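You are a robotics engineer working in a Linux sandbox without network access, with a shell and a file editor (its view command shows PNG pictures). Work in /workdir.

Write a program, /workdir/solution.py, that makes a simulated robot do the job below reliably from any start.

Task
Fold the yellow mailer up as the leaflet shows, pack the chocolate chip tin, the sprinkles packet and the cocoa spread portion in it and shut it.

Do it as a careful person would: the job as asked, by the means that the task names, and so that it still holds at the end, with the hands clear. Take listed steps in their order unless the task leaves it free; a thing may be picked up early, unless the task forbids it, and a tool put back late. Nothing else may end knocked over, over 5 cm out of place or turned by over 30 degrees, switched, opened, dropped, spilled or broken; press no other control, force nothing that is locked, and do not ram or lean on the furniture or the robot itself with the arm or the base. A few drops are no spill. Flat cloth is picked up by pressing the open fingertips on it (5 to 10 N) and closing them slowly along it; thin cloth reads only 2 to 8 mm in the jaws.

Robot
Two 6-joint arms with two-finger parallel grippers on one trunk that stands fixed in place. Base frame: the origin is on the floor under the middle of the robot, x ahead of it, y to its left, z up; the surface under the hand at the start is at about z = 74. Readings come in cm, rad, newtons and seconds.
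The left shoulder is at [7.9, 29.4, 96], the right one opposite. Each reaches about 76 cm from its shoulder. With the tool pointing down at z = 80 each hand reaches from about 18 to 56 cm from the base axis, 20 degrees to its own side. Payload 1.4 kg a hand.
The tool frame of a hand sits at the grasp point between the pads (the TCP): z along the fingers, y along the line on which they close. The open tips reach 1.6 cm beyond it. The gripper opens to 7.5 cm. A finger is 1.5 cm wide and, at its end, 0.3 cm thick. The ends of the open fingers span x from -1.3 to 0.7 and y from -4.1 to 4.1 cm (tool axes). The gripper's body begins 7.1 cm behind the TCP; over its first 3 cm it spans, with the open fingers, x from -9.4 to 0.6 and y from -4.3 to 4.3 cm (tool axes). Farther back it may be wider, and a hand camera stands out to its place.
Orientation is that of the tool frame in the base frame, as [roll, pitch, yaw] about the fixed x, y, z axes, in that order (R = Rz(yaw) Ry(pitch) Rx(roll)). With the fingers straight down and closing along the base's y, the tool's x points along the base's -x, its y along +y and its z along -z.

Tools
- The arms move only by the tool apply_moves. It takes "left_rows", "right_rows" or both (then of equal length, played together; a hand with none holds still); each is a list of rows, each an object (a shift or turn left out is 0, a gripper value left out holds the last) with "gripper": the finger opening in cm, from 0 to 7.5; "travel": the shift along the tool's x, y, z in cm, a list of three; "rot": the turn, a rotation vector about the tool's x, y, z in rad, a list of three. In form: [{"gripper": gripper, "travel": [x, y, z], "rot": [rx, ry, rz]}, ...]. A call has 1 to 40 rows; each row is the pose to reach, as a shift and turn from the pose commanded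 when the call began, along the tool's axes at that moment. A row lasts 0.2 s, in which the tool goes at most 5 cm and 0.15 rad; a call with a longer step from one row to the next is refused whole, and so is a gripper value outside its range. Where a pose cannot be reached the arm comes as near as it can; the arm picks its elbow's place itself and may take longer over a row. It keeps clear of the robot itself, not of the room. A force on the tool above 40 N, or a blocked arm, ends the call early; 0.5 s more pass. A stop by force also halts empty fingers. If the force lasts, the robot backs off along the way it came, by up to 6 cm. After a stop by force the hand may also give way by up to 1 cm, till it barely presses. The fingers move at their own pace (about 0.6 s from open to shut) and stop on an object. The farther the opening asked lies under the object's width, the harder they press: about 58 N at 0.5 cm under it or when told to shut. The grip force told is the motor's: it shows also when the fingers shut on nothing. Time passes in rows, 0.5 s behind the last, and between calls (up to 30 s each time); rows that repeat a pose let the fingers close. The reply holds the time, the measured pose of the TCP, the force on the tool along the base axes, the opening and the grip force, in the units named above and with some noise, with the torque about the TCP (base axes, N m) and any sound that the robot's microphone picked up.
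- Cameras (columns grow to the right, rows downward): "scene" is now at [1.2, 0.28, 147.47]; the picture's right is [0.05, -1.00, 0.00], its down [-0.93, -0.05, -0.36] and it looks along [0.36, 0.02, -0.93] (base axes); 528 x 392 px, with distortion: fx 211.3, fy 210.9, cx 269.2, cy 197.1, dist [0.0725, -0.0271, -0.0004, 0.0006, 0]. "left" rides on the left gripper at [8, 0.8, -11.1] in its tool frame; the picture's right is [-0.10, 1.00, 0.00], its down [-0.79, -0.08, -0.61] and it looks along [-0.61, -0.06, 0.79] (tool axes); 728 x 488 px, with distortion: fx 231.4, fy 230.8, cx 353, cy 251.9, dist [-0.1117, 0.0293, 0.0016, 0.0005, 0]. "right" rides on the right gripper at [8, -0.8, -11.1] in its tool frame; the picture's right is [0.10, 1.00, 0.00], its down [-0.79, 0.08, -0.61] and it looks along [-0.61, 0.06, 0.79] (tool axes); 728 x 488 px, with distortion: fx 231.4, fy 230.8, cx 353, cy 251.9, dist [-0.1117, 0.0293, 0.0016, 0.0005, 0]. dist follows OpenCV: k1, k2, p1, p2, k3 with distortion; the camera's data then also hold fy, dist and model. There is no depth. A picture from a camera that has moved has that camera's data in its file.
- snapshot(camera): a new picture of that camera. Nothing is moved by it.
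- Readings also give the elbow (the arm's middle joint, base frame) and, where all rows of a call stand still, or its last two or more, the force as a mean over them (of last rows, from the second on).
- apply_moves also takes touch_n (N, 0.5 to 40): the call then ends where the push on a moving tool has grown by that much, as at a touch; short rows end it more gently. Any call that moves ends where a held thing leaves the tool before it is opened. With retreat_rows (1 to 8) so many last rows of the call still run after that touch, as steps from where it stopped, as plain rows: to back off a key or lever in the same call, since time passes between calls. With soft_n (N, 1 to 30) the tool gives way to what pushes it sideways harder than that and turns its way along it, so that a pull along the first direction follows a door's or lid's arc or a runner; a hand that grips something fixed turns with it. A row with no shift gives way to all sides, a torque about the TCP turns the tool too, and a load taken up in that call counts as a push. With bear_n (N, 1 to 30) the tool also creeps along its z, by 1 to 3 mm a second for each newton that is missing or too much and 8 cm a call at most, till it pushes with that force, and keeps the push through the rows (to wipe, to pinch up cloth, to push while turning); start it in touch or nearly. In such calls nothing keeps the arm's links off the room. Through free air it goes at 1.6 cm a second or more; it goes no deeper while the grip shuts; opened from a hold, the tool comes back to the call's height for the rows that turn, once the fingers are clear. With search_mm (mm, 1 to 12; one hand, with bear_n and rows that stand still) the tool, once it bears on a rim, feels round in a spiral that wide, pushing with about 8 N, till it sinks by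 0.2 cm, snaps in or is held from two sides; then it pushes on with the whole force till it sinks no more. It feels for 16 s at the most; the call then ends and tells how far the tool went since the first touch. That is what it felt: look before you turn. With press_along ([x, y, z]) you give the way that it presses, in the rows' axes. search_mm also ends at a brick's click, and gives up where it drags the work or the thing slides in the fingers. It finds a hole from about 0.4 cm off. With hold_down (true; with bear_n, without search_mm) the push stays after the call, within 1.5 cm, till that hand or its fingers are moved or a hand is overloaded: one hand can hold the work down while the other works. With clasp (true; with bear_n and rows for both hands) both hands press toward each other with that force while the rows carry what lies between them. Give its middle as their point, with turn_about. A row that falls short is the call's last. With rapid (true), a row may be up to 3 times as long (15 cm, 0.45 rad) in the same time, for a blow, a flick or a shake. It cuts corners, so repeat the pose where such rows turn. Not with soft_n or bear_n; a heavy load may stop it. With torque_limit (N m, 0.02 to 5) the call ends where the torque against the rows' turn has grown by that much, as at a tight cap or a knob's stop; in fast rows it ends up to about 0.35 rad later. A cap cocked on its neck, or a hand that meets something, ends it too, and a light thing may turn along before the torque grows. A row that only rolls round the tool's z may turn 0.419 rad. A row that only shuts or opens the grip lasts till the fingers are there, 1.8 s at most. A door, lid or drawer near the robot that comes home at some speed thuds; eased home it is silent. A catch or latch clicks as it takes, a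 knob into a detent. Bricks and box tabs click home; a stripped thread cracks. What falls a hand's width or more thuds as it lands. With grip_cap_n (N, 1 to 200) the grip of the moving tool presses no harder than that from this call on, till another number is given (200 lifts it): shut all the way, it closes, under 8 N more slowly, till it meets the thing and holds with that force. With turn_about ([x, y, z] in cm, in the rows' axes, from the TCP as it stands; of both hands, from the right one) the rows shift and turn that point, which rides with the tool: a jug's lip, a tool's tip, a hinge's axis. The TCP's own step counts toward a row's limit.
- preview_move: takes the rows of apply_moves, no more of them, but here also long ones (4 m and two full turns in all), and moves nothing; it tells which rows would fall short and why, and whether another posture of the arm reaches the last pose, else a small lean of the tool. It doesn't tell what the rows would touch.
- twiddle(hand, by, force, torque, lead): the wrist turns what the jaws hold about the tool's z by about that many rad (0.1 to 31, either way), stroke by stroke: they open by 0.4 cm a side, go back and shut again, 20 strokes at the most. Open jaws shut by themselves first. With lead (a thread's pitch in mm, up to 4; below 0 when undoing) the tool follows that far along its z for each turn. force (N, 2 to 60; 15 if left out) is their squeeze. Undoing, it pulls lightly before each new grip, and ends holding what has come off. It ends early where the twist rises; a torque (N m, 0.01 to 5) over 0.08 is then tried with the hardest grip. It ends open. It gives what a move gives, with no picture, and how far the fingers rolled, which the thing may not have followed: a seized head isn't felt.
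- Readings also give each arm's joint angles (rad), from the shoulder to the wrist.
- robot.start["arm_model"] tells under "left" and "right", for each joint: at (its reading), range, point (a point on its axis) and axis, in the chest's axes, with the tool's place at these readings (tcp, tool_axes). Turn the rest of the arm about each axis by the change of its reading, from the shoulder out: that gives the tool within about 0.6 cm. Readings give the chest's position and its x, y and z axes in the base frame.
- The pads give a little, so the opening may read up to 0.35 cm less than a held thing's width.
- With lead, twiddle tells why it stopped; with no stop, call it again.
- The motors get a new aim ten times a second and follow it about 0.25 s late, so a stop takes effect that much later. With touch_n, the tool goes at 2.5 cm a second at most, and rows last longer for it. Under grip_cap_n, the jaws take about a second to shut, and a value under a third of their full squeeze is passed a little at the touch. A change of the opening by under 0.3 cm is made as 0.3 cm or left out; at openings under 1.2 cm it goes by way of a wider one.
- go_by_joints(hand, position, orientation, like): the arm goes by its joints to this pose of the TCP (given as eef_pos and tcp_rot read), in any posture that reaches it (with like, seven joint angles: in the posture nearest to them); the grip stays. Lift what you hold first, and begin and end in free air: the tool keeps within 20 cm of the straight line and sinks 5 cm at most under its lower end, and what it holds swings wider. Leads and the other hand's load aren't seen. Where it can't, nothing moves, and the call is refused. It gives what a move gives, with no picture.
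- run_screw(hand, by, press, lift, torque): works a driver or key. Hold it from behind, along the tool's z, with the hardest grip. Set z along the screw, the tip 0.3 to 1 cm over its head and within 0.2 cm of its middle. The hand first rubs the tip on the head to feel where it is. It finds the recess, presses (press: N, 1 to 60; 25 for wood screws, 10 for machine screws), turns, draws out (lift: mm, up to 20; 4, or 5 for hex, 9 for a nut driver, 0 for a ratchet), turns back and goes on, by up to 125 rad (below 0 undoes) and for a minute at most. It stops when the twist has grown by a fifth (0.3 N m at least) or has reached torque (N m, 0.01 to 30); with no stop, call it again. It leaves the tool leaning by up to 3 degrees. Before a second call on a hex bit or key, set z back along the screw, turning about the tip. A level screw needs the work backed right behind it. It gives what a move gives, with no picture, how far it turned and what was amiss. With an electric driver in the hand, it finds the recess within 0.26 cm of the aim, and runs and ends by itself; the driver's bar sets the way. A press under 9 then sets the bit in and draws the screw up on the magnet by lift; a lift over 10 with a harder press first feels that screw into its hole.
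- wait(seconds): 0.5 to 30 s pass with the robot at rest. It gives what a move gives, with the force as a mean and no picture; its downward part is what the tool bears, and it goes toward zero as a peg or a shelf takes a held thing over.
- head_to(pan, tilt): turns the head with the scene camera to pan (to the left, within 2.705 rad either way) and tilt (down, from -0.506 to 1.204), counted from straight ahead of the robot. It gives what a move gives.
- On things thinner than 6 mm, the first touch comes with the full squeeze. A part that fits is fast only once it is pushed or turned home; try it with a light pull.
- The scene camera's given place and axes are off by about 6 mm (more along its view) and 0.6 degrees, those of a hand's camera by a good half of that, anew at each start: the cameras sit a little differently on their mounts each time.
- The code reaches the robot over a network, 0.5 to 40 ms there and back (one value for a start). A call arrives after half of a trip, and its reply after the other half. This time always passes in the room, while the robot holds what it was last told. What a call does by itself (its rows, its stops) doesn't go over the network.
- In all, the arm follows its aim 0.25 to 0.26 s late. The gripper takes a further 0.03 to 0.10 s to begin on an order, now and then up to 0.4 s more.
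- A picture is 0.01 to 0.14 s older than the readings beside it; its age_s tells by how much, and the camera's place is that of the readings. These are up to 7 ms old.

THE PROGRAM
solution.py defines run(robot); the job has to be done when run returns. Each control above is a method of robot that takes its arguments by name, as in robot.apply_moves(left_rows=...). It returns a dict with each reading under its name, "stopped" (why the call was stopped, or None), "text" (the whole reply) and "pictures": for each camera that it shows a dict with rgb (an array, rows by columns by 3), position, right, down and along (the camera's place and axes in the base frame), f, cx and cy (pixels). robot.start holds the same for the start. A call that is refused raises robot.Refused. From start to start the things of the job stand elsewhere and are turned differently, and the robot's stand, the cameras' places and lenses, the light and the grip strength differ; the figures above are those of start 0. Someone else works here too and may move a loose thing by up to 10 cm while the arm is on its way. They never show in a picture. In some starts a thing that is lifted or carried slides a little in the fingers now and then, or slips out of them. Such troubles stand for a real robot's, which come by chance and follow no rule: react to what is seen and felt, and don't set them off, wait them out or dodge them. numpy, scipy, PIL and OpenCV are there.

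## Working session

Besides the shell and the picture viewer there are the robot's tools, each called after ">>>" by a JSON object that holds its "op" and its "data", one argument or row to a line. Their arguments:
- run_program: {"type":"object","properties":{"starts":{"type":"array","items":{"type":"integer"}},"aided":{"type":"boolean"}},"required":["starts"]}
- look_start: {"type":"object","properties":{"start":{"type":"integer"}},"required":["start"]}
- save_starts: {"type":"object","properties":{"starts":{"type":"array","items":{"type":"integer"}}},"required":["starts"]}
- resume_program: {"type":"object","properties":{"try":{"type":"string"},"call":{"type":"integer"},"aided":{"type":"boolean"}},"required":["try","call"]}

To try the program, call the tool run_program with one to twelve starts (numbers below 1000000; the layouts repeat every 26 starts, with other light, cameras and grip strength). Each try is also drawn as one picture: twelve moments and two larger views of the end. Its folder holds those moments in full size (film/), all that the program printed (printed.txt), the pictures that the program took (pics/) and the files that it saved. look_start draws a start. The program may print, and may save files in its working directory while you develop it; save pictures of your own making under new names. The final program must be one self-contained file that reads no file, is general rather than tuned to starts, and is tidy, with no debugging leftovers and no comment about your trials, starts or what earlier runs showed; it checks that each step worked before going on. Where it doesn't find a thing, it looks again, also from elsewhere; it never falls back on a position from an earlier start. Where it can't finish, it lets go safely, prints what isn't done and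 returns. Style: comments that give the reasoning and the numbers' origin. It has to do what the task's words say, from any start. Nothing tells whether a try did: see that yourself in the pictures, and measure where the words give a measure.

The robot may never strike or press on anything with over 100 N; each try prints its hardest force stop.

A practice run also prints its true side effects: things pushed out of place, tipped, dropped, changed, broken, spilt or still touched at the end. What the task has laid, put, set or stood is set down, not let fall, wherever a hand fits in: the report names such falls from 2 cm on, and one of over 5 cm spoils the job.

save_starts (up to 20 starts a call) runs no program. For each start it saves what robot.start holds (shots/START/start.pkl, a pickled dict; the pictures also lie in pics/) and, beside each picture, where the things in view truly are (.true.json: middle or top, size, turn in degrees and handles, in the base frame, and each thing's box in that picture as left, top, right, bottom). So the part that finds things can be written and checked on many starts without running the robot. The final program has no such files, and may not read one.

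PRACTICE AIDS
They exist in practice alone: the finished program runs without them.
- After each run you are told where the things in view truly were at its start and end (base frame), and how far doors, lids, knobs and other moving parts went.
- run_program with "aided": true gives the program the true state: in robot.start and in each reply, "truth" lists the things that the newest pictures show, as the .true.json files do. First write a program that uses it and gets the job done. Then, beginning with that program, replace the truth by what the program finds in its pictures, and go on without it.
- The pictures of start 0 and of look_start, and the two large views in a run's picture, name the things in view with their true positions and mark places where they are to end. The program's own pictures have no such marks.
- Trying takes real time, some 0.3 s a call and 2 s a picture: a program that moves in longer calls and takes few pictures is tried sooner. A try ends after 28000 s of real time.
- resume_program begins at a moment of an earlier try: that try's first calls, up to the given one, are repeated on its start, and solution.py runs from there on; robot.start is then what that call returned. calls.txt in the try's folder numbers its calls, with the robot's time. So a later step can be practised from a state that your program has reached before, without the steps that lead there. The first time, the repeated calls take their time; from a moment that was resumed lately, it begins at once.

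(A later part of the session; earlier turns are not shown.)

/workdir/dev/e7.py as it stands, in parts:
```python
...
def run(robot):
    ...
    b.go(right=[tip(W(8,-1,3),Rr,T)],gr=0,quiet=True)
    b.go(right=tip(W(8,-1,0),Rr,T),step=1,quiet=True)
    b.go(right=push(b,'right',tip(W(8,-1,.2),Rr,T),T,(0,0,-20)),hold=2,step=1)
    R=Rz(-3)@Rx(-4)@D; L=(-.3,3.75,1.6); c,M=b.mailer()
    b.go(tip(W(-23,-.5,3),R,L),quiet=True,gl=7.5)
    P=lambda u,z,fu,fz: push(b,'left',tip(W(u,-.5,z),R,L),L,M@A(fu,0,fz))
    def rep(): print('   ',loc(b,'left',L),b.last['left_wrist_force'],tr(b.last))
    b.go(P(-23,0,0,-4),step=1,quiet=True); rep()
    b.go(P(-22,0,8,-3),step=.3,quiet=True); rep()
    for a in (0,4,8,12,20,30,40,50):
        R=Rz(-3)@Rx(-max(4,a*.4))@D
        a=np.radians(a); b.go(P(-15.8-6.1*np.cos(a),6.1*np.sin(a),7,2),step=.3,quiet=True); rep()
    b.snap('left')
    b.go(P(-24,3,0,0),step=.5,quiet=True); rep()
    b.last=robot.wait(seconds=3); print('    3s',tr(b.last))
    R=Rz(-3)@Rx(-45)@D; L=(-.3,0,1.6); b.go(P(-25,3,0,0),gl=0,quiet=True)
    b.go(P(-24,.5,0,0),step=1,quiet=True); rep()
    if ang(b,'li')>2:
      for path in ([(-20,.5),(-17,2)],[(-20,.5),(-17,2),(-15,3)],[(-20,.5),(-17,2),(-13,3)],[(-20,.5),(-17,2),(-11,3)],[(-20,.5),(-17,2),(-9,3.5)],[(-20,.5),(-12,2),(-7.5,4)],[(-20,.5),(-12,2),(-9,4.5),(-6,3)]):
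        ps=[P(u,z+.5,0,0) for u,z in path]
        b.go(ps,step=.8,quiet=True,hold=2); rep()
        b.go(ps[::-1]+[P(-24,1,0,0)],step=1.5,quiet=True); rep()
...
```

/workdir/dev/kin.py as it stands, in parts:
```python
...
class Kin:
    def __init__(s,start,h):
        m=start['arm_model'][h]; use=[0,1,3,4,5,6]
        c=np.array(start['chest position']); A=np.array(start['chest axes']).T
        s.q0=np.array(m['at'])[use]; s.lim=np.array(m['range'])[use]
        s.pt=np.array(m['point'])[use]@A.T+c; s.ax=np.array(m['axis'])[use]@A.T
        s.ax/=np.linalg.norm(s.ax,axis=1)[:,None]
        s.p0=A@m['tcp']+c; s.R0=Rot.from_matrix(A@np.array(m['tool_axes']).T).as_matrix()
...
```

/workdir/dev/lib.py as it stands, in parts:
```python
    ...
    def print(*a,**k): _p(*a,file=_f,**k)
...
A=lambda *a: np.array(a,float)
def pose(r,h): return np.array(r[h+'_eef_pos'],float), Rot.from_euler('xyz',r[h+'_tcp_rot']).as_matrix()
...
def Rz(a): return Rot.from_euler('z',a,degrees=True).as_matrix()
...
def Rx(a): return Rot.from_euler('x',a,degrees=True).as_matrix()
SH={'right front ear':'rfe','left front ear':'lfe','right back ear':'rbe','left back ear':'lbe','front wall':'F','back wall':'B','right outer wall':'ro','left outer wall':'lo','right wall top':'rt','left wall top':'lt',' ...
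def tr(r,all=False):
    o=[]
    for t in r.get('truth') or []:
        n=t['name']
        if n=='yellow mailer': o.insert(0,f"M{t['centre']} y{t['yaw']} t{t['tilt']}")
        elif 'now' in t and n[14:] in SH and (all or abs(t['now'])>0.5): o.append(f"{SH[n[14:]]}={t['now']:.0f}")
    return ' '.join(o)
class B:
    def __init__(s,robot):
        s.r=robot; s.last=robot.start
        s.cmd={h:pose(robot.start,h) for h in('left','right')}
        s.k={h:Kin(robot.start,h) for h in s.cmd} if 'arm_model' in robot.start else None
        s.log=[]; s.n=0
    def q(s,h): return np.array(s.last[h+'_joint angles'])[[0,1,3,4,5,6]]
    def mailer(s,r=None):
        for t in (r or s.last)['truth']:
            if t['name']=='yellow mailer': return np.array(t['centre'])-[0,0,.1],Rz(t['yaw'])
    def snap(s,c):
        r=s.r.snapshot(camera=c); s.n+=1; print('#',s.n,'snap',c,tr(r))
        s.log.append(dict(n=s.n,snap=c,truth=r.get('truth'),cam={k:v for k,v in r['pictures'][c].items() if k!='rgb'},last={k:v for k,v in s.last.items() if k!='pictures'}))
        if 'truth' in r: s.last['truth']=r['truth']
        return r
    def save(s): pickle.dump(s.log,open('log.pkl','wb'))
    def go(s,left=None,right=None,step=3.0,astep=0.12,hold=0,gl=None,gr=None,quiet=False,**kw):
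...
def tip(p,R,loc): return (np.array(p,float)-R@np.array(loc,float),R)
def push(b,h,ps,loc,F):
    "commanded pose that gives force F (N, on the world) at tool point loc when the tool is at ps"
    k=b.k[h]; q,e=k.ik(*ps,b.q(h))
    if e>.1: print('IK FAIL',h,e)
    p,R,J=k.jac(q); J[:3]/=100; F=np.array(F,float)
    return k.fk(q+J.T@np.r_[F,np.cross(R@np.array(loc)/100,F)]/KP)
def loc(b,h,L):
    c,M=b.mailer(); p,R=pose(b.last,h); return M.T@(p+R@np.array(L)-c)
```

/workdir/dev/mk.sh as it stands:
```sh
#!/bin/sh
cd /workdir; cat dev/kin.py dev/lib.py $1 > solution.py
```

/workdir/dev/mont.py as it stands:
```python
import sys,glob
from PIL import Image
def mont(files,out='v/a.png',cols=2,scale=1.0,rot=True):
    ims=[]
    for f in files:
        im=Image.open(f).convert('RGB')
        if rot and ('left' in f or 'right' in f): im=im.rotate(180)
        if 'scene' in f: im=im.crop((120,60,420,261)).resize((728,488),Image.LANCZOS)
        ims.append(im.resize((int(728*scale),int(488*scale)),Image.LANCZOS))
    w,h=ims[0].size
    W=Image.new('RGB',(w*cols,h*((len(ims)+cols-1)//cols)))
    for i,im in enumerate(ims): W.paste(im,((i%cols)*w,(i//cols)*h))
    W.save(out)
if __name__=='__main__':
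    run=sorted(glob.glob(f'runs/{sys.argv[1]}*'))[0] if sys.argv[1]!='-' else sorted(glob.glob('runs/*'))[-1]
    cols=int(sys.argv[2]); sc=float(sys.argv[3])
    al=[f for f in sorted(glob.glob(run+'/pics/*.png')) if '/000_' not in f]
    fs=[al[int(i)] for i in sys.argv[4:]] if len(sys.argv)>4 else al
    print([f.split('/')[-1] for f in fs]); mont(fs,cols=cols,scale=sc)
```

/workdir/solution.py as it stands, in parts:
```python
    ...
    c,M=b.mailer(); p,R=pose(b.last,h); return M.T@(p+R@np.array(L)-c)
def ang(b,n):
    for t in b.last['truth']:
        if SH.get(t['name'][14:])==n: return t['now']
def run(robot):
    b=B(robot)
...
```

>>> {"op": "run_program", "data": {
  "starts": [4],
  "aided": true
}}

```text
start 4: the program ran to its end; ended at 57 s after 24 calls; force stops 0; side effects: tb box is still touched; picture: runs/012_start4/film.png
truly, at the start (base frame, cm): yellow mailer middle [42.9, 2.3, 74.1], turned -93.0 degrees; chocolate chip tin middle [49.0, -20.5, 75.1], turned -142.0 degrees; yellow mailer inside top [43.3, 2.3, 74.2], turned -93.0 degrees; sprinkles packet middle [42.1, -30.5, 75.0], turned 30.0 degrees; cocoa spread portion middle [40.4, 35.2, 74.9], turned -142.0 degrees; yellow mailer right front ear middle [33.8, -9.0, 74.1], turned to -0.0 degrees (shut 90.0, open 0.0); yellow mailer right wall top middle [42.0, -13.5, 74.1], turned to 0.0 degrees (shut 90.0, open 0.0); yellow mailer right outer wall middle [42.2, -10.2, 74.1], turned to -0.0 degrees (shut 90.0, open 0.0); yellow mailer right inner wall middle [41.8, -16.6, 74.1], turned to 0.0 degrees (shut 90.0, open 0.0); yellow mailer left front ear middle [35.1, 14.6, 74.1], turned to -0.0 degrees (shut 90.0, open 0.0); yellow mailer front wall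 middle [34.3, 2.8, 74.1], turned to 0.0 degrees (shut 90.0, open 0.0); yellow mailer left outer wall middle [43.6, 14.9, 74.1], turned to -0.0 degrees (shut 90.0, open 0.0); yellow mailer left wall top middle [43.8, 18.2, 74.1], turned to 0.0 degrees (shut 90.0, open 0.0); yellow mailer left inner wall middle [44.0, 21.3, 74.1], turned to 0.0 degrees (shut 90.0, open 0.0); yellow mailer right back ear middle [50.7, -9.9, 74.1], turned to 0.0 degrees (shut 90.0, open 0.0); yellow mailer back wall middle [51.5, 1.9, 74.1], turned to -0.0 degrees (shut 90.0, open 0.0)
truly, at the end (base frame, cm): yellow mailer middle [42.9, 2.3, 74.1], turned -93.0 degrees; chocolate chip tin middle [49.0, -20.5, 75.1], turned -142.0 degrees; yellow mailer inside top [43.3, 2.3, 74.2], turned -93.0 degrees; sprinkles packet middle [42.1, -30.5, 75.0], turned 30.0 degrees; cocoa spread portion middle [40.4, 35.2, 74.9], turned -142.0 degrees; yellow mailer right outer wall middle [42.2, -10.2, 74.1], turned to 0.0 degrees (shut 90.0, open 0.0); yellow mailer left inner wall middle [44.0, 21.3, 74.2], turned to 0.1 degrees (shut 90.0, open 0.0); yellow mailer right wall top middle [42.0, -13.5, 74.1], turned to -0.0 degrees (shut 90.0, open 0.0); yellow mailer right front ear middle [33.8, -9.0, 74.1], turned to 0.0 degrees (shut 90.0, open 0.0); yellow mailer left wall top middle [43.8, 18.1, 74.2], turned to -0.9 degrees (shut 90.0, open 0.0); yellow mailer right back ear middle [50.6, -9.9, 74.1], turned to 0.0 degrees (shut 90.0, open 0.0); yellow mailer right inner wall middle [41.8, -16.7, 74.1], turned to -0.0 degrees (shut 90.0, open 0.0); yellow mailer front wall middle [34.3, 2.8, 74.1], turned to 0.0 degrees (shut 90.0, open 0.0); yellow mailer back wall middle [51.5, 1.8,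 74.1], turned to 0.0 degrees (shut 90.0, open 0.0); yellow mailer left outer wall middle [43.6, 14.9, 74.1], turned to 0.7 degrees (shut 90.0, open 0.0); yellow mailer left front ear middle [35.1, 14.6, 74.1], turned to -0.0 degrees (shut 90.0, open 0.0)
truly, parts that move: yellow mailer right front ear turns from 90 (shut) to 0 (open) degrees: -0 at the start, -0 to -0 on the way, 0 at the end; yellow mailer right wall top turns from 90 (shut) to 0 (open) degrees: 0 at the start, 0 to 0 on the way, -0 at the end; yellow mailer right outer wall turns from 90 (shut) to 0 (open) degrees: -0 at the start, -0 to -0 on the way, 0 at the end; yellow mailer right inner wall turns from 90 (shut) to 0 (open) degrees: 0 at the start, 0 to 0 on the way, -0 at the end; yellow mailer left front ear turns from 90 (shut) to 0 (open) degrees: -0 at the start, -0 to -0 on the way, -0 at the end; yellow mailer front wall turns from 90 (shut) to 0 (open) degrees: 0 at the start, 0 to 0 on the way, 0 at the end; yellow mailer left outer wall turns from 90 (shut) to 0 (open) degrees: -0 at the start, -0 to 2 on the way, 0.7 at the end; yellow mailer left wall top turns from 90 (shut) to 0 (open) degrees: 0 at the start, -0.9 to 10 on the way, -0.9 at the end
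```

```bash
cd /workdir; grep -v snap $(ls -d runs/* | tail -1)/out.txt | cut -c1-150; python3 dev/mont.py - 2 .7 1 2
```

```text
# 5 r t 8.8 cmd [38.7  -7.48 70.72] err [2.65 1.79 4.95] [ 3.6 -5.3 -0.4] F [-0.2, -1.2, 18.3] w 0.0
      M[42.9, 2.3, 74.1] y-93.0 t0
    [-23.14  -0.43  -0.1 ] [1.5, 0.2, 5.4] M[42.9, 2.3, 74.1] y-93.0 t0
    [-21.17  -0.57  -0.07] [-2.0, 7.9, 2.7] M[42.9, 2.3, 74.1] y-93.0 t0
    [-21.22  -0.56  -0.  ] [-1.1, 5.5, -0.2] M[42.9, 2.3, 74.1] y-93.0 t0
    [-21.23  -0.6    0.09] [0.5, 6.3, 0.2] M[42.9, 2.3, 74.1] y-93.0 t0
    [-21.23  -0.57   0.49] [0.4, 5.0, -1.1] M[42.9, 2.3, 74.1] y-93.0 t0 lo=2
    [-21.15  -0.59   0.98] [0.1, 5.8, -0.6] M[42.9, 2.3, 74.1] y-93.0 t0 li=2 lt=2 lo=2
    [-20.89  -0.54   2.15] [-0.5, 5.0, 1.1] M[42.9, 2.3, 74.1] y-93.0 t0 li=10 lt=10
    [-18.    -0.87   3.33] [-1.8, 0.3, -1.2] M[42.9, 2.3, 74.1] y-93.0 t0 lt=-1 lo=1
    [-16.74  -0.91   4.21] [1.9, -0.4, -0.9] M[42.9, 2.3, 74.1] y-93.0 t0 lo=1 lt=-1
    [-15.89  -0.8    5.09] [0.3, -1.0, -0.9] M[42.9, 2.3, 74.1] y-93.0 t0 lo=1 lt=-1
    [-23.55  -0.28   3.5 ] [-0.9, -0.8, 0.3] M[42.9, 2.3, 74.1] y-93.0 t0 lt=-1 lo=1
    3s M[42.9, 2.3, 74.1] y-93.0 t0 lt=-1 lo=1
    [-24.47  -0.15   0.94] [0.5, 0.2, 0.6] M[42.9, 2.3, 74.1] y-93.0 t0 lt=-1 lo=1
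    20s M[42.9, 2.3, 74.1] y-93.0 t0 lt=-1 lo=1
['020_left.png', '029_left.png']
```

View /workdir/v/a.png

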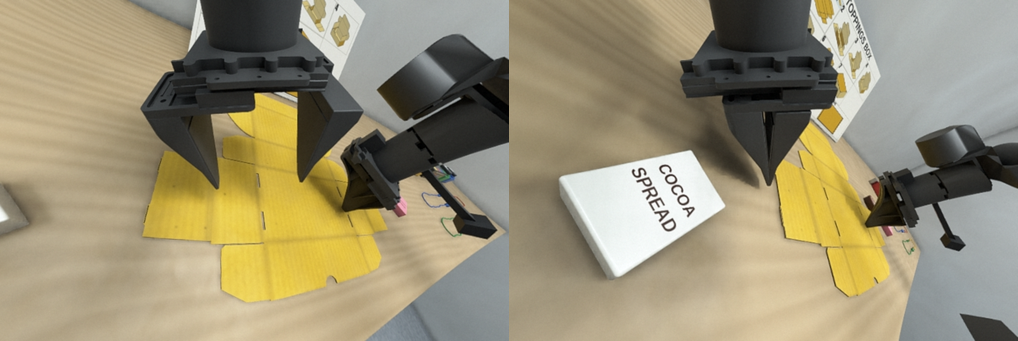

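```bash
cd /workdir; python3 - <<'EOF'
s=open('dev/e7.py').read()
a=s.index("    for a in (0,4,8"); e=s.index("    b.snap('left')")
s=s[:a]+"""    ps=[]
    for a in np.radians([0,8,16,24,32,40,48,56]):
        ps.append(P(-15.8-6.1*np.cos(a),6.1*np.sin(a),9*np.cos(a),1.5-9*np.sin(a)))
    b.go(ps,step=2,quiet=True); rep()
"""+s[e:]
s=s.replace("P(-22,0,8,-3)","P(-22,0,9,-3)")
s=s.replace("    b.snap('left')\n    b.go(P(-24,3","    b.go(P(-24,3")
open('dev/e7.py','w').write(s)
EOF
dev/mk.sh dev/e7.py
```

```text
(no output)
```

>>> {"op": "run_program", "data": {
  "starts": [4],
  "aided": true
}}

```text
start 4: the program ran to its end; ended at 126 s after 37 calls; force stops 0; side effects: tb box is still touched; picture: runs/013_start4/film.png
truly, at the start (base frame, cm): yellow mailer middle [42.9, 2.3, 74.1], turned -93.0 degrees; chocolate chip tin middle [49.0, -20.5, 75.1], turned -142.0 degrees; yellow mailer inside top [43.3, 2.3, 74.2], turned -93.0 degrees; sprinkles packet middle [42.1, -30.5, 75.0], turned 30.0 degrees; cocoa spread portion middle [40.4, 35.2, 74.9], turned -142.0 degrees; yellow mailer right front ear middle [33.8, -9.0, 74.1], turned to -0.0 degrees (shut 90.0, open 0.0); yellow mailer right wall top middle [42.0, -13.5, 74.1], turned to 0.0 degrees (shut 90.0, open 0.0); yellow mailer right outer wall middle [42.2, -10.2, 74.1], turned to -0.0 degrees (shut 90.0, open 0.0); yellow mailer right inner wall middle [41.8, -16.6, 74.1], turned to 0.0 degrees (shut 90.0, open 0.0); yellow mailer left front ear middle [35.1, 14.6, 74.1], turned to -0.0 degrees (shut 90.0, open 0.0); yellow mailer front wall middle [34.3, 2.8, 74.1], turned to 0.0 degrees (shut 90.0, open 0.0); yellow mailer left outer wall middle [43.6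, 14.9, 74.1], turned to -0.0 degrees (shut 90.0, open 0.0); yellow mailer left wall top middle [43.8, 18.2, 74.1], turned to 0.0 degrees (shut 90.0, open 0.0); yellow mailer left inner wall middle [44.0, 21.3, 74.1], turned to 0.0 degrees (shut 90.0, open 0.0); yellow mailer right back ear middle [50.7, -9.9, 74.1], turned to 0.0 degrees (shut 90.0, open 0.0); yellow mailer back wall middle [51.5, 1.9, 74.1], turned to -0.0 degrees (shut 90.0, open 0.0)
truly, at the end (base frame, cm): yellow mailer middle [42.6, -3.7, 74.1], turned -96.0 degrees; chocolate chip tin middle [49.0, -21.4, 75.1], turned -141.0 degrees; yellow mailer inside top [43.0, -3.8, 74.2], turned -96.0 degrees; sprinkles packet middle [42.1, -30.5, 75.0], turned 30.0 degrees; cocoa spread portion middle [40.4, 35.2, 74.9], turned -142.0 degrees; yellow mailer right outer wall middle [41.2, -16.3, 74.1], turned to 0.0 degrees (shut 90.0, open 0.0); yellow mailer right front ear middle [32.9, -14.6, 74.1], turned to 0.0 degrees (shut 90.0, open 0.0); yellow mailer front wall middle [34.0, -2.8, 74.1], turned to 0.0 degrees (shut 90.0, open 0.0); yellow mailer right wall top middle [40.9, -19.5, 74.1], turned to -0.0 degrees (shut 90.0, open 0.0); yellow mailer right back ear middle [49.7, -16.4, 74.1], turned to 0.5 degrees (shut 90.0, open 0.0); yellow mailer back wall middle [51.1, -4.6, 74.1], turned to 0.0 degrees (shut 90.0, open 0.0); yellow mailer left inner wall middle [44.5, 14.1, 78.5], turned to 8.9 degrees (shut 90.0, open 0.0); yellow mailer right inner wall middle [40.5, -22.6, 74.1], turned to 0.0 degrees (shut 90.0, open 0.0); yellow mailer left wall top middle [44.2, 11.5, 76.6], turned to 4.3 degrees (shut 90.0, open 0.0); yellow mailer left outer wall middle [43.9, 8.5, 75.3], turned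 to 23.4 degrees (shut 90.0, open 0.0); yellow mailer left front ear middle [35.4, 8.9, 74.1], turned to 0.0 degrees (shut 90.0, open 0.0)
truly, parts that move: yellow mailer right front ear turns from 90 (shut) to 0 (open) degrees: -0 at the start, -0 to -0 on the way, 0 at the end; yellow mailer right wall top turns from 90 (shut) to 0 (open) degrees: 0 at the start, 0 to 0 on the way, -0 at the end; yellow mailer right outer wall turns from 90 (shut) to 0 (open) degrees: -0 at the start, -0 to -0 on the way, 0 at the end; yellow mailer right inner wall turns from 90 (shut) to 0 (open) degrees: 0 at the start, 0 to 0 on the way, 0 at the end; yellow mailer left front ear turns from 90 (shut) to 0 (open) degrees: -0 at the start, -0 to -0 on the way, 0 at the end; yellow mailer front wall turns from 90 (shut) to 0 (open) degrees: 0 at the start, 0 to 0 on the way, 0 at the end; yellow mailer left outer wall turns from 90 (shut) to 0 (open) degrees: -0 at the start, -0 to 53.8 on the way, 23.4 at the end; yellow mailer left wall top turns from 90 (shut) to 0 (open) degrees: 0 at the start, -1.6 to 13.2 on the way, 4.3 at the end
```

```bash
cd /workdir; grep -v snap $(ls -d runs/* | tail -1)/out.txt | cut -c1-150; python3 dev/mont.py - 2 .7 1 2
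```

```text
# 5 r t 8.8 cmd [38.7  -7.48 70.72] err [2.65 1.79 4.95] [ 3.6 -5.3 -0.4] F [-0.2, -1.2, 18.3] w 0.0
      M[42.9, 2.3, 74.1] y-93.0 t0
    [-23.14  -0.43  -0.1 ] [1.5, 0.2, 5.4] M[42.9, 2.3, 74.1] y-93.0 t0
    [-21.13  -0.57  -0.08] [-1.1, 8.0, 2.2] M[42.9, 2.3, 74.1] y-93.0 t0
    [-18.67  -0.75   3.64] [-2.0, 1.1, 0.3] M[42.9, 2.3, 74.1] y-93.0 t0 lt=-2 li=5
    [-23.65  -0.66   2.74] [1.6, -0.7, -1.2] M[42.9, 2.3, 74.1] y-93.0 t0 li=5 lt=-2
    3s M[42.9, 2.3, 74.1] y-93.0 t0 li=5 lt=-2
    [-24.39  -0.26   0.97] [-0.1, 0.0, 0.4] M[42.9, 2.3, 74.1] y-93.0 t0 li=5 lt=-2
    [-17.77  -0.91   1.85] [1.7, 0.2, -0.8] M[42.9, 1.8, 74.1] y-94.0 t0 li=6 lt=-1
    [-24.11  -1.     1.29] [-4.2, -1.3, 1.2] M[42.9, 1.8, 74.1] y-94.0 t0 li=6 lt=-1
    3s M[42.9, 1.8, 74.1] y-94.0 t0 li=6 lt=-1
    [-15.81  -0.95   2.9 ] [1.8, 0.9, -0.5] M[42.9, 1.8, 74.1] y-94.0 t0 li=6 lt=-1
    [-24.16  -0.87   1.27] [-3.7, -1.8, 0.9] M[42.9, 1.8, 74.1] y-94.0 t0 li=6 lt=-1
    3s M[42.9, 1.8, 74.1] y-94.0 t0 li=6 lt=-1
    [-13.91  -0.88   2.83] [2.0, -0.3, -0.9] M[42.9, 1.7, 74.1] y-94.0 t0 lt=-1 li=6
    [-24.34  -0.81   1.34] [-2.8, -1.7, 1.0] M[42.9, 1.7, 74.1] y-94.0 t0 li=6 lt=-1
    3s M[42.9, 1.7, 74.1] y-94.0 t0 li=6 lt=-1
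    [-11.96  -0.83   2.92] [1.9, 2.2, -0.9] M[42.9, 1.7, 74.1] y-94.0 t0 lt=-1 li=6
    [-24.12  -0.93   1.25] [-4.0, -2.1, 0.7] M[42.9, 1.7, 74.1] y-94.0 t0 li=6 lt=-1
    3s M[42.9, 1.7, 74.1] y-94.0 t0 li=6 lt=-1
    [-9.94 -0.72  3.42] [2.3, 0.6, -1.6] M[42.9, 1.7, 74.1] y-94.0 t0 li=6
    [-24.22  -0.88   1.27] [-2.4, -1.9, 0.3] M[42.9, 1.7, 74.1] y-94.0 t0 li=6
    3s M[42.9, 1.7, 74.1] y-94.0 t0 li=6
    [-14.68  -1.18   3.69] [1.7, 2.1, -0.9] M[42.6, -3.7, 74.1] y-96.0 t0 li=19 lt=13 lo=33
    [-29.57  -1.96   1.4 ] [-3.3, -1.9, 1.9] M[42.6, -3.7, 74.1] y-96.0 t0 li=9 lt=4 lo=13
    3s M[42.6, -3.7, 74.1] y-96.0 t0 li=9 lt=4 lo=13
    [-12.3   -0.91   4.13] [0.4, 1.6, 0.8] M[42.6, -3.7, 74.1] y-96.0 t0 lt=4 li=9 lo=54
    [-29.6   -2.03   1.31] [-3.7, -1.9, 1.0] M[42.6, -3.7, 74.1] y-96.0 t0 li=9 lt=4 lo=23
    3s M[42.6, -3.7, 74.1] y-96.0 t0 li=9 lt=4 lo=23
    20s M[42.6, -3.7, 74.1] y-96.0 t0 li=9 lt=4 lo=23
['053_left.png', '054_scene.png']
```

```bash
cd /workdir
python3 - <<'EOF'
import pickle
st=pickle.load(open('/workdir/shots/4/start.pkl','rb'))
d={k:st[k] for k in('arm_model','chest position','chest axes')}
s=open('/workdir/dev/lib.py').read()
s=s.replace("s.k={h:Kin(robot.start,h) for h in s.cmd} if 'arm_model' in robot.start else None","s.k={h:Kin(robot.start if 'arm_model' in robot.start else MODEL,h) for h in s.cmd}")
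s=s.replace("s.log=[]; s.n=0","s.log=[]; s.n=0\n        if RESUME: s.n=RESUME[0]; s.cmd={h:(np.array(p),np.array(R)) for h,(p,R) in RESUME[1].items()}\n    def wait(s,t):\n        s.last=s.r.wait(seconds=t); s.n+=1; return s.last")
s="MODEL="+repr(d)+"\nRESUME=None\n"+s
s+='''def ang(b,n):
    for t in b.last['truth']:
        if SH.get(t['name'][14:])==n: return t['now']
'''
open('/workdir/dev/lib.py','w').write(s)
EOF
cat > dev/mk.sh <<'EOF'
#!/bin/sh
cd /workdir; cat dev/kin.py dev/lib.py $1 > solution.py
if [ -n "$2" ]; then python3 - $2 $3 >> solution.py <<'EOP'
import sys,pickle,glob
L=pickle.load(open(glob.glob(f'runs/{sys.argv[1]}*')[0]+'/log.pkl','rb')); n=int(sys.argv[2])
l=[l for l in L if 'cmd' in l and l['n']<=n][-1]
print('RESUME=',(n,{h:(p.tolist(),R.tolist()) for h,(p,R) in l['cmd'].items()}))
EOP
fi
EOF
cat > dev/e8.py <<'EOF'
def run(robot):
    b=B(robot); b.snap('scene')
    c,M=b.mailer(); W=lambda u,v,z: c+M@A(u,v,z)
    R=Rz(-6)@Rx(-50)@D; L=(-.3,0,1.6)
    def rep(): print('   ',loc(b,'left',L),b.last['left_wrist_force'],tr(b.last))
    def P(u,z): 
        c,M=b.mailer(); return tip(c+M@A(u,0,z),R,L)
    Rr=Rz(-6)@Rx(35)@D
    p,_=pose(b.last,'right'); 
    b.go(right=(p+[0,0,3],pose(b.last,'right')[1]),quiet=True)
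    b.go(right=tip(W(12,0,3),Rr,L),quiet=True)
    b.go(right=push(b,'right',tip(W(12,0,.2),Rr,L),L,(0,0,-15)),hold=2,step=1)
    for a in (70,85,100,115,130,145,160):
        a=np.radians(a); s=4.5
        arc=[P(-9.7-s*np.cos(t)-.3*np.sin(t),s*np.sin(t)) for t in np.linspace(.3,a,5)]
        b.go([P(-22,1.2)]+arc,step=1.5,quiet=True,hold=2); rep()
        b.go([P(-9.7-s*np.cos(t)-.3*np.sin(t),s*np.sin(t)) for t in np.linspace(a,.2,5)]+[P(-20,1.2)],step=1.5,quiet=True); rep()
        b.wait(5); print('    5s',tr(b.last))
    b.snap('left'); b.snap('scene')
    b.save()
EOF
dev/mk.sh dev/e8.py 013 37; tail -3 runs/013*/calls.txt
```

```text
35 126.4 s wait
36 126.5 s snapshot
37 126.5 s snapshot
```

>>> {"op": "resume_program", "data": {
  "try": "runs/013_start4",
  "call": 37,
  "aided": true
}}

```text
start 4: the program ran to its end; ended at 220 s after 27 calls; force stops 0; side effects: tb box right side is still touched; picture: runs/014_start4/film.png
truly, at the start (base frame, cm): yellow mailer middle [42.9, 2.3, 74.1], turned -93.0 degrees; chocolate chip tin middle [49.0, -20.5, 75.1], turned -142.0 degrees; yellow mailer inside top [43.3, 2.3, 74.2], turned -93.0 degrees; sprinkles packet middle [42.1, -30.5, 75.0], turned 30.0 degrees; cocoa spread portion middle [40.4, 35.2, 74.9], turned -142.0 degrees; yellow mailer right front ear middle [33.8, -9.0, 74.1], turned to -0.0 degrees (shut 90.0, open 0.0); yellow mailer right wall top middle [42.0, -13.5, 74.1], turned to 0.0 degrees (shut 90.0, open 0.0); yellow mailer right outer wall middle [42.2, -10.2, 74.1], turned to -0.0 degrees (shut 90.0, open 0.0); yellow mailer right inner wall middle [41.8, -16.6, 74.1], turned to 0.0 degrees (shut 90.0, open 0.0); yellow mailer left front ear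 middle [35.1, 14.6, 74.1], turned to -0.0 degrees (shut 90.0, open 0.0); yellow mailer front wall middle [34.3, 2.8, 74.1], turned to 0.0 degrees (shut 90.0, open 0.0); yellow mailer left outer wall middle [43.6, 14.9, 74.1], turned to -0.0 degrees (shut 90.0, open 0.0); yellow mailer left wall top middle [43.8, 18.2, 74.1], turned to 0.0 degrees (shut 90.0, open 0.0); yellow mailer left inner wall middle [44.0, 21.3, 74.1], turned to 0.0 degrees (shut 90.0, open 0.0); yellow mailer right back ear middle [50.7, -9.9, 74.1], turned to 0.0 degrees (shut 90.0, open 0.0); yellow mailer back wall middle [51.5, 1.9, 74.1], turned to -0.0 degrees (shut 90.0, open 0.0)
truly, at the end (base frame, cm): yellow mailer middle [42.6, -3.7, 74.1], turned -96.0 degrees; chocolate chip tin middle [49.0, -21.4, 75.1], turned -141.0 degrees; yellow mailer inside top [43.0, -3.8, 74.2], turned -96.0 degrees; sprinkles packet middle [42.1, -30.5, 75.0], turned 30.0 degrees; cocoa spread portion middle [40.4, 35.2, 74.9], turned -142.0 degrees; yellow mailer right outer wall middle [41.2, -16.2, 74.1], turned to -0.0 degrees (shut 90.0, open 0.0); yellow mailer right wall top middle [40.9, -19.4, 74.1], turned to 0.3 degrees (shut 90.0, open 0.0); yellow mailer right inner wall middle [40.5, -22.6, 74.1], turned to 0.0 degrees (shut 90.0, open 0.0); yellow mailer right front ear middle [32.9, -14.5, 74.2], turned to 1.2 degrees (shut 90.0, open 0.0); yellow mailer right back ear middle [49.7, -16.4, 74.2], turned to 1.2 degrees (shut 90.0, open 0.0); yellow mailer left outer wall middle [43.7, 6.4, 77.1], turned to 78.6 degrees (shut 90.0, open 0.0); yellow mailer left wall top middle [43.7, 7.0, 80.2], turned to 4.0 degrees (shut 90.0, open 0.0); yellow mailer left inner wall middle [43.7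, 7.0, 83.4], turned to 8.6 degrees (shut 90.0, open 0.0); yellow mailer left front ear middle [35.5, 8.9, 74.1], turned to 0.0 degrees (shut 90.0, open 0.0); yellow mailer left back ear middle [52.2, 7.1, 74.1], turned to 0.1 degrees (shut 90.0, open 0.0); yellow mailer front wall middle [34.1, -2.8, 74.1], turned to 0.0 degrees (shut 90.0, open 0.0)
truly, parts that move: yellow mailer right front ear turns from 90 (shut) to 0 (open) degrees: -0 at the start, -0 to 3 on the way, 1.2 at the end; yellow mailer right wall top turns from 90 (shut) to 0 (open) degrees: 0 at the start, 0 to 0.3 on the way, 0.3 at the end; yellow mailer right outer wall turns from 90 (shut) to 0 (open) degrees: -0 at the start, -0 to 3.2 on the way, -0 at the end; yellow mailer right inner wall turns from 90 (shut) to 0 (open) degrees: 0 at the start, 0 to 0 on the way, 0 at the end; yellow mailer left front ear turns from 90 (shut) to 0 (open) degrees: -0 at the start, -0 to -0 on the way, 0 at the end; yellow mailer front wall turns from 90 (shut) to 0 (open) degrees: 0 at the start, 0 to 0 on the way, 0 at the end; yellow mailer left outer wall turns from 90 (shut) to 0 (open) degrees: -0 at the start, -0 to 151.8 on the way, 78.6 at the end; yellow mailer left wall top turns from 90 (shut) to 0 (open) degrees: 0 at the start, -1.6 to 13.2 on the way, 4 at the end
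```

```bash
cd /workdir; grep -v snap $(ls -d runs/* | tail -1)/out.txt | cut -c1-150; python3 dev/mont.py - 2 .7 -2 -1
```

```text
# 41 r t 132.6 cmd [ 38.91 -19.14  71.37] err [1.19 1.61 3.93] [ 6.6 -1.4 -0.6] F [-1.7, -1.6, 17.0] w 0.0
      M[42.6, -3.7, 74.1] y-96.0 t0 li=9 lt=4 lo=23
    [-12.    -0.07   3.51] [2.6, 0.3, -0.7] M[42.6, -3.7, 74.2] y-96.0 t1 lt=4 ro=1 lo=50 li=9 rfe=1 rbe=1
    [-19.78  -0.09   1.63] [-2.5, -0.8, 0.6] M[42.6, -3.7, 74.1] y-96.0 t0 li=9 lt=4 rfe=1 lo=24 rbe=1
    5s M[42.6, -3.7, 74.1] y-96.0 t0 li=9 lt=4 rfe=1 lo=24 rbe=1
    [-11.15   0.08   3.69] [2.6, 1.8, -1.0] M[42.6, -3.7, 74.2] y-96.0 t0 lo=61 li=4 rfe=1 rbe=1
    [-19.77  -0.02   1.4 ] [-4.1, -0.5, 0.7] M[42.6, -3.7, 74.1] y-96.0 t0 li=9 lt=4 rfe=1 lo=27 rbe=1
    5s M[42.6, -3.7, 74.1] y-96.0 t0 li=9 lt=4 rfe=1 lo=27 rbe=1
    [-9.95  0.01  3.27] [2.2, 1.9, -1.0] M[42.6, -3.7, 74.6] y-96.0 t3 lo=70 ro=3 lt=2 li=6 rfe=3 rbe=3
    [-19.96  -0.14   1.77] [-3.7, -1.3, 1.5] M[42.6, -3.7, 74.1] y-96.0 t0 li=9 lt=4 rfe=1 lo=32 rbe=1
    5s M[42.6, -3.7, 74.1] y-96.0 t0 li=9 lt=4 rfe=1 lo=32 rbe=1
    [-8.65  0.06  3.66] [2.1, 0.9, -0.3] M[42.6, -3.7, 74.1] y-96.0 t0 lo=100 lt=2 li=6 rfe=1 rbe=1
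    [-19.99   0.03   1.48] [-3.4, -1.0, 0.5] M[42.6, -3.7, 74.1] y-96.0 t0 li=9 lt=4 rfe=1 lo=41 rbe=1
    5s M[42.6, -3.7, 74.1] y-96.0 t0 li=9 lt=4 rfe=1 lo=41 rbe=1
    [-7.34  0.23  3.89] [1.0, 0.4, 0.4] M[42.6, -3.7, 74.1] y-96.0 t0 lo=118 lt=4 li=9 rfe=1 rbe=1
    [-19.71   0.04   1.44] [-3.9, -0.8, 0.7] M[42.6, -3.7, 74.1] y-96.0 t0 rfe=1 lt=4 li=9 rbe=1 lo=58
    5s M[42.6, -3.7, 74.1] y-96.0 t0 rfe=1 lt=4 li=9 rbe=1 lo=58
    [-6.69  0.27  3.21] [-1.8, 1.3, 1.8] M[42.6, -3.7, 74.1] y-96.0 t0 lo=131 lt=4 li=9 rfe=1 rbe=1
    [-19.91  -0.09   1.37] [-2.5, -0.4, 1.1] M[42.6, -3.7, 74.1] y-96.0 t0 rfe=1 lt=4 rbe=1 lo=66 li=9
    5s M[42.6, -3.7, 74.1] y-96.0 t0 rfe=1 lt=4 rbe=1 lo=66 li=9
    [-5.72  0.29  2.35] [-1.1, 1.0, 1.8] M[42.6, -3.7, 74.1] y-96.0 t0 lo=152 lt=4 li=9 rfe=1 rbe=1
    [-19.86  -0.02   1.4 ] [-2.7, 0.4, 0.9] M[42.6, -3.7, 74.1] y-96.0 t0 rfe=1 rbe=1 lo=79 lt=4 li=9
    5s M[42.6, -3.7, 74.1] y-96.0 t0 rfe=1 rbe=1 lo=79 lt=4 li=9
['090_left.png', '091_scene.png']
```

```bash
cd /workdir
cat > dev/e9.py <<'EOF'
def run(robot):
    b=B(robot); b.snap('scene')
    c,M=b.mailer(); W=lambda u,v,z: c+M@A(u,v,z)
    R=Rz(-6)@Rx(-50)@D; L=(-.3,0,1.6)
    def rep(): print('   ',loc(b,'left',L),b.last['left_wrist_force'],tr(b.last))
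    def P(u,z): 
        c,M=b.mailer(); return tip(c+M@A(u,0,z),R,L)
    for a,t_,s in ((160,25,4.5),(160,0,4.5),(160,0,4.5),(175,0,4.5),(190,0,4.5),(200,0,3)):
        a=np.radians(a)
        Q=lambda t: P(-9.7-s*np.cos(t)-.3*np.sin(t),s*np.sin(t))
        b.go([P(-15,3.5)]+[Q(t) for t in np.linspace(1.2,a,5)],step=1.5,quiet=True,hold=2); rep()
        if t_: b.wait(t_); rep()
        b.go([Q(t) for t in np.linspace(a,.8,6)],step=1.5,quiet=True); rep()
    b.wait(30); rep()
    # bend back to flat and see what remains
    b.go([P(-18,6),P(-18,16),P(-4,16),P(-4,6)],quiet=True); rep()
    R=Rz(-6)@D
    b.go([P(-6,7),P(-11,7),P(-15,5),P(-16,2.5)],quiet=True,step=1.5); rep()
    b.go([P(-15,5),P(-11,8),P(-4,9)],quiet=True,step=1.5); rep()
    b.snap('left'); b.snap('scene')
    b.save()
EOF
tail -1 runs/014*/calls.txt; dev/mk.sh dev/e9.py 014 64
```

```text
64 219.8 s snapshot
```

>>> {"op": "resume_program", "data": {
  "try": "runs/014_start4",
  "call": 64,
  "aided": true
}}

```text
start 4: the program ran to its end; ended at 324 s after 20 calls; force stops 0; side effects: tb box right side is still touched; picture: runs/015_start4/film.png
truly, at the start (base frame, cm): yellow mailer middle [42.9, 2.3, 74.1], turned -93.0 degrees; chocolate chip tin middle [49.0, -20.5, 75.1], turned -142.0 degrees; yellow mailer inside top [43.3, 2.3, 74.2], turned -93.0 degrees; sprinkles packet middle [42.1, -30.5, 75.0], turned 30.0 degrees; cocoa spread portion middle [40.4, 35.2, 74.9], turned -142.0 degrees; yellow mailer right front ear middle [33.8, -9.0, 74.1], turned to -0.0 degrees (shut 90.0, open 0.0); yellow mailer right wall top middle [42.0, -13.5, 74.1], turned to 0.0 degrees (shut 90.0, open 0.0); yellow mailer right outer wall middle [42.2, -10.2,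 74.1], turned to -0.0 degrees (shut 90.0, open 0.0); yellow mailer right inner wall middle [41.8, -16.6, 74.1], turned to 0.0 degrees (shut 90.0, open 0.0); yellow mailer left front ear middle [35.1, 14.6, 74.1], turned to -0.0 degrees (shut 90.0, open 0.0); yellow mailer front wall middle [34.3, 2.8, 74.1], turned to 0.0 degrees (shut 90.0, open 0.0); yellow mailer left outer wall middle [43.6, 14.9, 74.1], turned to -0.0 degrees (shut 90.0, open 0.0); yellow mailer left wall top middle [43.8, 18.2, 74.1], turned to 0.0 degrees (shut 90.0, open 0.0); yellow mailer left inner wall middle [44.0, 21.3, 74.1], turned to 0.0 degrees (shut 90.0, open 0.0); yellow mailer right back ear middle [50.7, -9.9, 74.1], turned to 0.0 degrees (shut 90.0, open 0.0); yellow mailer back wall middle [51.5, 1.9, 74.1], turned to -0.0 degrees (shut 90.0, open 0.0)
truly, at the end (base frame, cm): yellow mailer middle [42.6, -3.7, 74.1], turned -96.0 degrees; chocolate chip tin middle [49.0, -21.4, 75.1], turned -141.0 degrees; yellow mailer inside top [43.0, -3.7, 74.2], turned -96.0 degrees; sprinkles packet middle [42.1, -30.5, 75.0], turned 30.0 degrees; cocoa spread portion middle [40.4, 35.2, 74.9], turned -142.0 degrees; yellow mailer right outer wall middle [41.2, -16.2, 74.1], turned to -0.0 degrees (shut 90.0, open 0.0); yellow mailer right wall top middle [40.9, -19.4, 74.1], turned to 0.3 degrees (shut 90.0, open 0.0); yellow mailer right inner wall middle [40.6, -22.6, 74.1], turned to 0.0 degrees (shut 90.0, open 0.0); yellow mailer right front ear middle [32.9, -14.5, 74.2], turned to 1.2 degrees (shut 90.0, open 0.0); yellow mailer right back ear middle [49.7, -16.3, 74.2], turned to 1.2 degrees (shut 90.0, open 0.0); yellow mailer left inner wall middle [44.1, 10.7, 81.7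], turned to 30.8 degrees (shut 90.0, open 0.0); yellow mailer left outer wall middle [43.8, 7.9, 76.2], turned to 45.2 degrees (shut 90.0, open 0.0); yellow mailer left wall top middle [44.1, 10.2, 78.5], turned to 6.1 degrees (shut 90.0, open 0.0); yellow mailer front wall middle [34.1, -2.8, 74.1], turned to 0.0 degrees (shut 90.0, open 0.0); yellow mailer back wall middle [51.1, -4.6, 74.1], turned to 0.0 degrees (shut 90.0, open 0.0); yellow mailer left front ear middle [35.5, 9.0, 74.1], turned to 0.0 degrees (shut 90.0, open 0.0)
truly, parts that move: yellow mailer right front ear turns from 90 (shut) to 0 (open) degrees: -0 at the start, -0 to 3 on the way, 1.2 at the end; yellow mailer right wall top turns from 90 (shut) to 0 (open) degrees: 0 at the start, 0 to 0.3 on the way, 0.3 at the end; yellow mailer right outer wall turns from 90 (shut) to 0 (open) degrees: -0 at the start, -0 to 3.2 on the way, -0 at the end; yellow mailer right inner wall turns from 90 (shut) to 0 (open) degrees: 0 at the start, 0 to 0 on the way, 0 at the end; yellow mailer left front ear turns from 90 (shut) to 0 (open) degrees: -0 at the start, -0 to -0 on the way, 0 at the end; yellow mailer front wall turns from 90 (shut) to 0 (open) degrees: 0 at the start, 0 to 0 on the way, 0 at the end; yellow mailer left outer wall turns from 90 (shut) to 0 (open) degrees: -0 at the start, -0 to 172 on the way, 45.2 at the end; yellow mailer left wall top turns from 90 (shut) to 0 (open) degrees: 0 at the start, 0 to 25.7 on the way, 6.1 at the end
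```

```bash
cd /workdir; grep -v snap $(ls -d runs/* | tail -1)/out.txt | cut -c1-150; python3 dev/mont.py - 2 .7 -2 -1
```

```text
    [-5.76  0.31  2.47] [-1.4, 1.4, 1.0] M[42.6, -3.7, 74.1] y-96.0 t0 lo=150 lt=4 li=8 rfe=1 rbe=1
    [-5.76  0.31  2.46] [-1.2, 1.9, 1.3] M[42.6, -3.7, 74.1] y-96.0 t0 lo=150 lt=4 li=8 rfe=1 rbe=1
    [-12.9    0.07   3.57] [-2.0, -0.5, 0.8] M[42.6, -3.7, 74.1] y-96.0 t0 lo=90 lt=4 li=8 rfe=1 rbe=1
    [-5.7   0.33  2.51] [0.2, -0.2, 1.7] M[42.6, -3.7, 74.1] y-96.0 t0 lo=150 lt=4 li=8 rfe=1 rbe=1
    [-12.94  -0.05   3.58] [-2.3, -0.4, 0.5] M[42.6, -3.7, 74.1] y-96.0 t0 lo=90 lt=4 li=8 rfe=1 rbe=1
    [-5.7   0.2   2.33] [-1.1, 1.1, 1.5] M[42.6, -3.7, 74.1] y-96.0 t0 lo=152 lt=4 li=8 rfe=1 rbe=1
    [-12.91  -0.08   3.36] [-4.9, -0.1, 1.4] M[42.6, -3.7, 74.1] y-96.0 t0 lo=90 lt=4 li=8 rfe=1 rbe=1
    [-5.39  0.32  1.32] [-0.6, 1.4, 1.6] M[42.6, -3.7, 74.1] y-96.0 t0 lo=170 lt=4 li=8 rfe=1 rbe=1
    [-13.01   0.01   3.53] [-3.2, -0.1, 0.3] M[42.6, -3.7, 74.1] y-96.0 t0 lo=97 lt=4 rfe=1 li=8 rbe=1
    [-5.23  0.27  1.1 ] [-3.1, 2.6, 4.8] M[42.6, -3.7, 74.1] y-96.0 t0 lo=172 lt=4 li=8 rfe=1 rbe=1
    [-12.8   -0.1    3.51] [-2.1, -0.3, 1.2] M[42.6, -3.7, 74.1] y-96.0 t0 lo=101 lt=4 rfe=1 li=8 rbe=1
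    [-6.65  0.39  0.83] [-2.3, 3.0, 5.3] M[42.6, -3.7, 74.1] y-96.0 t0 lo=172 lt=4 rfe=1 li=8 rbe=1
    [-11.7   -0.19   2.36] [-1.5, -0.5, 0.7] M[42.6, -3.7, 74.1] y-96.0 t0 lo=104 lt=4 rfe=1 li=8 rbe=1
    [-11.7   -0.19   2.36] [-0.6, -0.4, 1.1] M[42.6, -3.7, 74.1] y-96.0 t0 lo=104 lt=4 rfe=1 li=8 rbe=1
    [-3.68  0.45  7.2 ] [-0.7, -1.1, 1.9] M[42.6, -3.7, 74.1] y-96.0 t0 li=72 lt=26 lo=74 rfe=1 rbe=1
    [-15.49  -0.03   2.79] [1.0, -1.1, 0.7] M[42.6, -3.7, 74.1] y-96.0 t0 li=28 lt=6 lo=18 rfe=1 rbe=1
    [-3.97  0.03  9.28] [-5.6, 5.4, -0.2] M[42.6, -3.7, 74.1] y-96.0 t0 rfe=1 rbe=1 li=31 lo=45 lt=6
['116_left.png', '117_scene.png']
```

View /workdir/v/a.png

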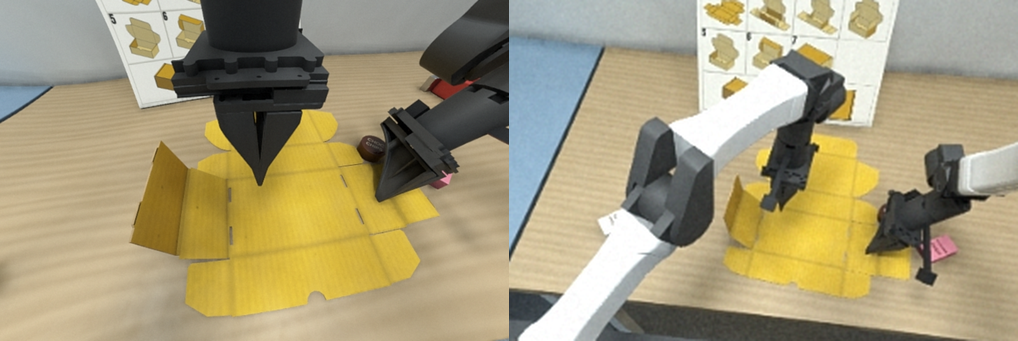

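```bash
cd /workdir
cat > dev/vis.py <<'EOF'
import numpy as np, cv2, json
def loadcam(png):
    c=json.load(open(png[:-4]+'.json')); c['rgb']=cv2.imread(png)[:,:,::-1].copy(); return c
def project(c,P):
    P=np.asarray(P,float); d=(P-c['position'])@np.array([c['right'],c['down'],c['along']]).T
    z=np.maximum(d[...,2],1e-3); x=d[...,0]/z; y=d[...,1]/z; r=x*x+y*y
    k1,k2,p1,p2,k3=c['dist']; r=np.minimum(r,6); f=1+k1*r+k2*r*r+k3*r**3
    return np.stack([c['f']*(x*f+2*p1*x*y+p2*(r+2*x*x))+c['cx'],c['fy']*(y*f+p1*(r+2*y*y)+2*p2*x*y)+c['cy']],-1)
def rect(c,o,ex,ey,w,h,s):
    g=np.stack(np.meshgrid(np.arange(w),np.arange(h)),-1)/s
    uv=project(c,np.array(o)+g[...,:1]*np.array(ex)+g[...,1:]*np.array(ey)).astype(np.float32)
    return cv2.remap(c['rgb'],uv[...,0],uv[...,1],cv2.INTER_CUBIC)
EOF
cat > dev/t4.py <<'EOF'
exec(open('dev/vis.py').read())
T=[]
for s in range(26):
    c=loadcam(f'shots/{s}/pics/000_scene.png'); im=rect(c,(100,70,74),(0,-1,0),(-1,0,0),336,216,2.4).copy()
    for x in (20,30,40,80): cv2.line(im,(0,int((100-x)*2.4)),(336,int((100-x)*2.4)),(255,0,0),1)
    cv2.putText(im,str(s),(5,15),0,.5,(0,0,255),2); T.append(im)
T+=[T[0]*0]*4
cv2.imwrite('v/a.png',np.vstack([np.hstack(T[i:i+5]) for i in range(0,30,5)])[:,:,::-1])
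EOF
python3 dev/t4.py
```

```text
(no output)
```

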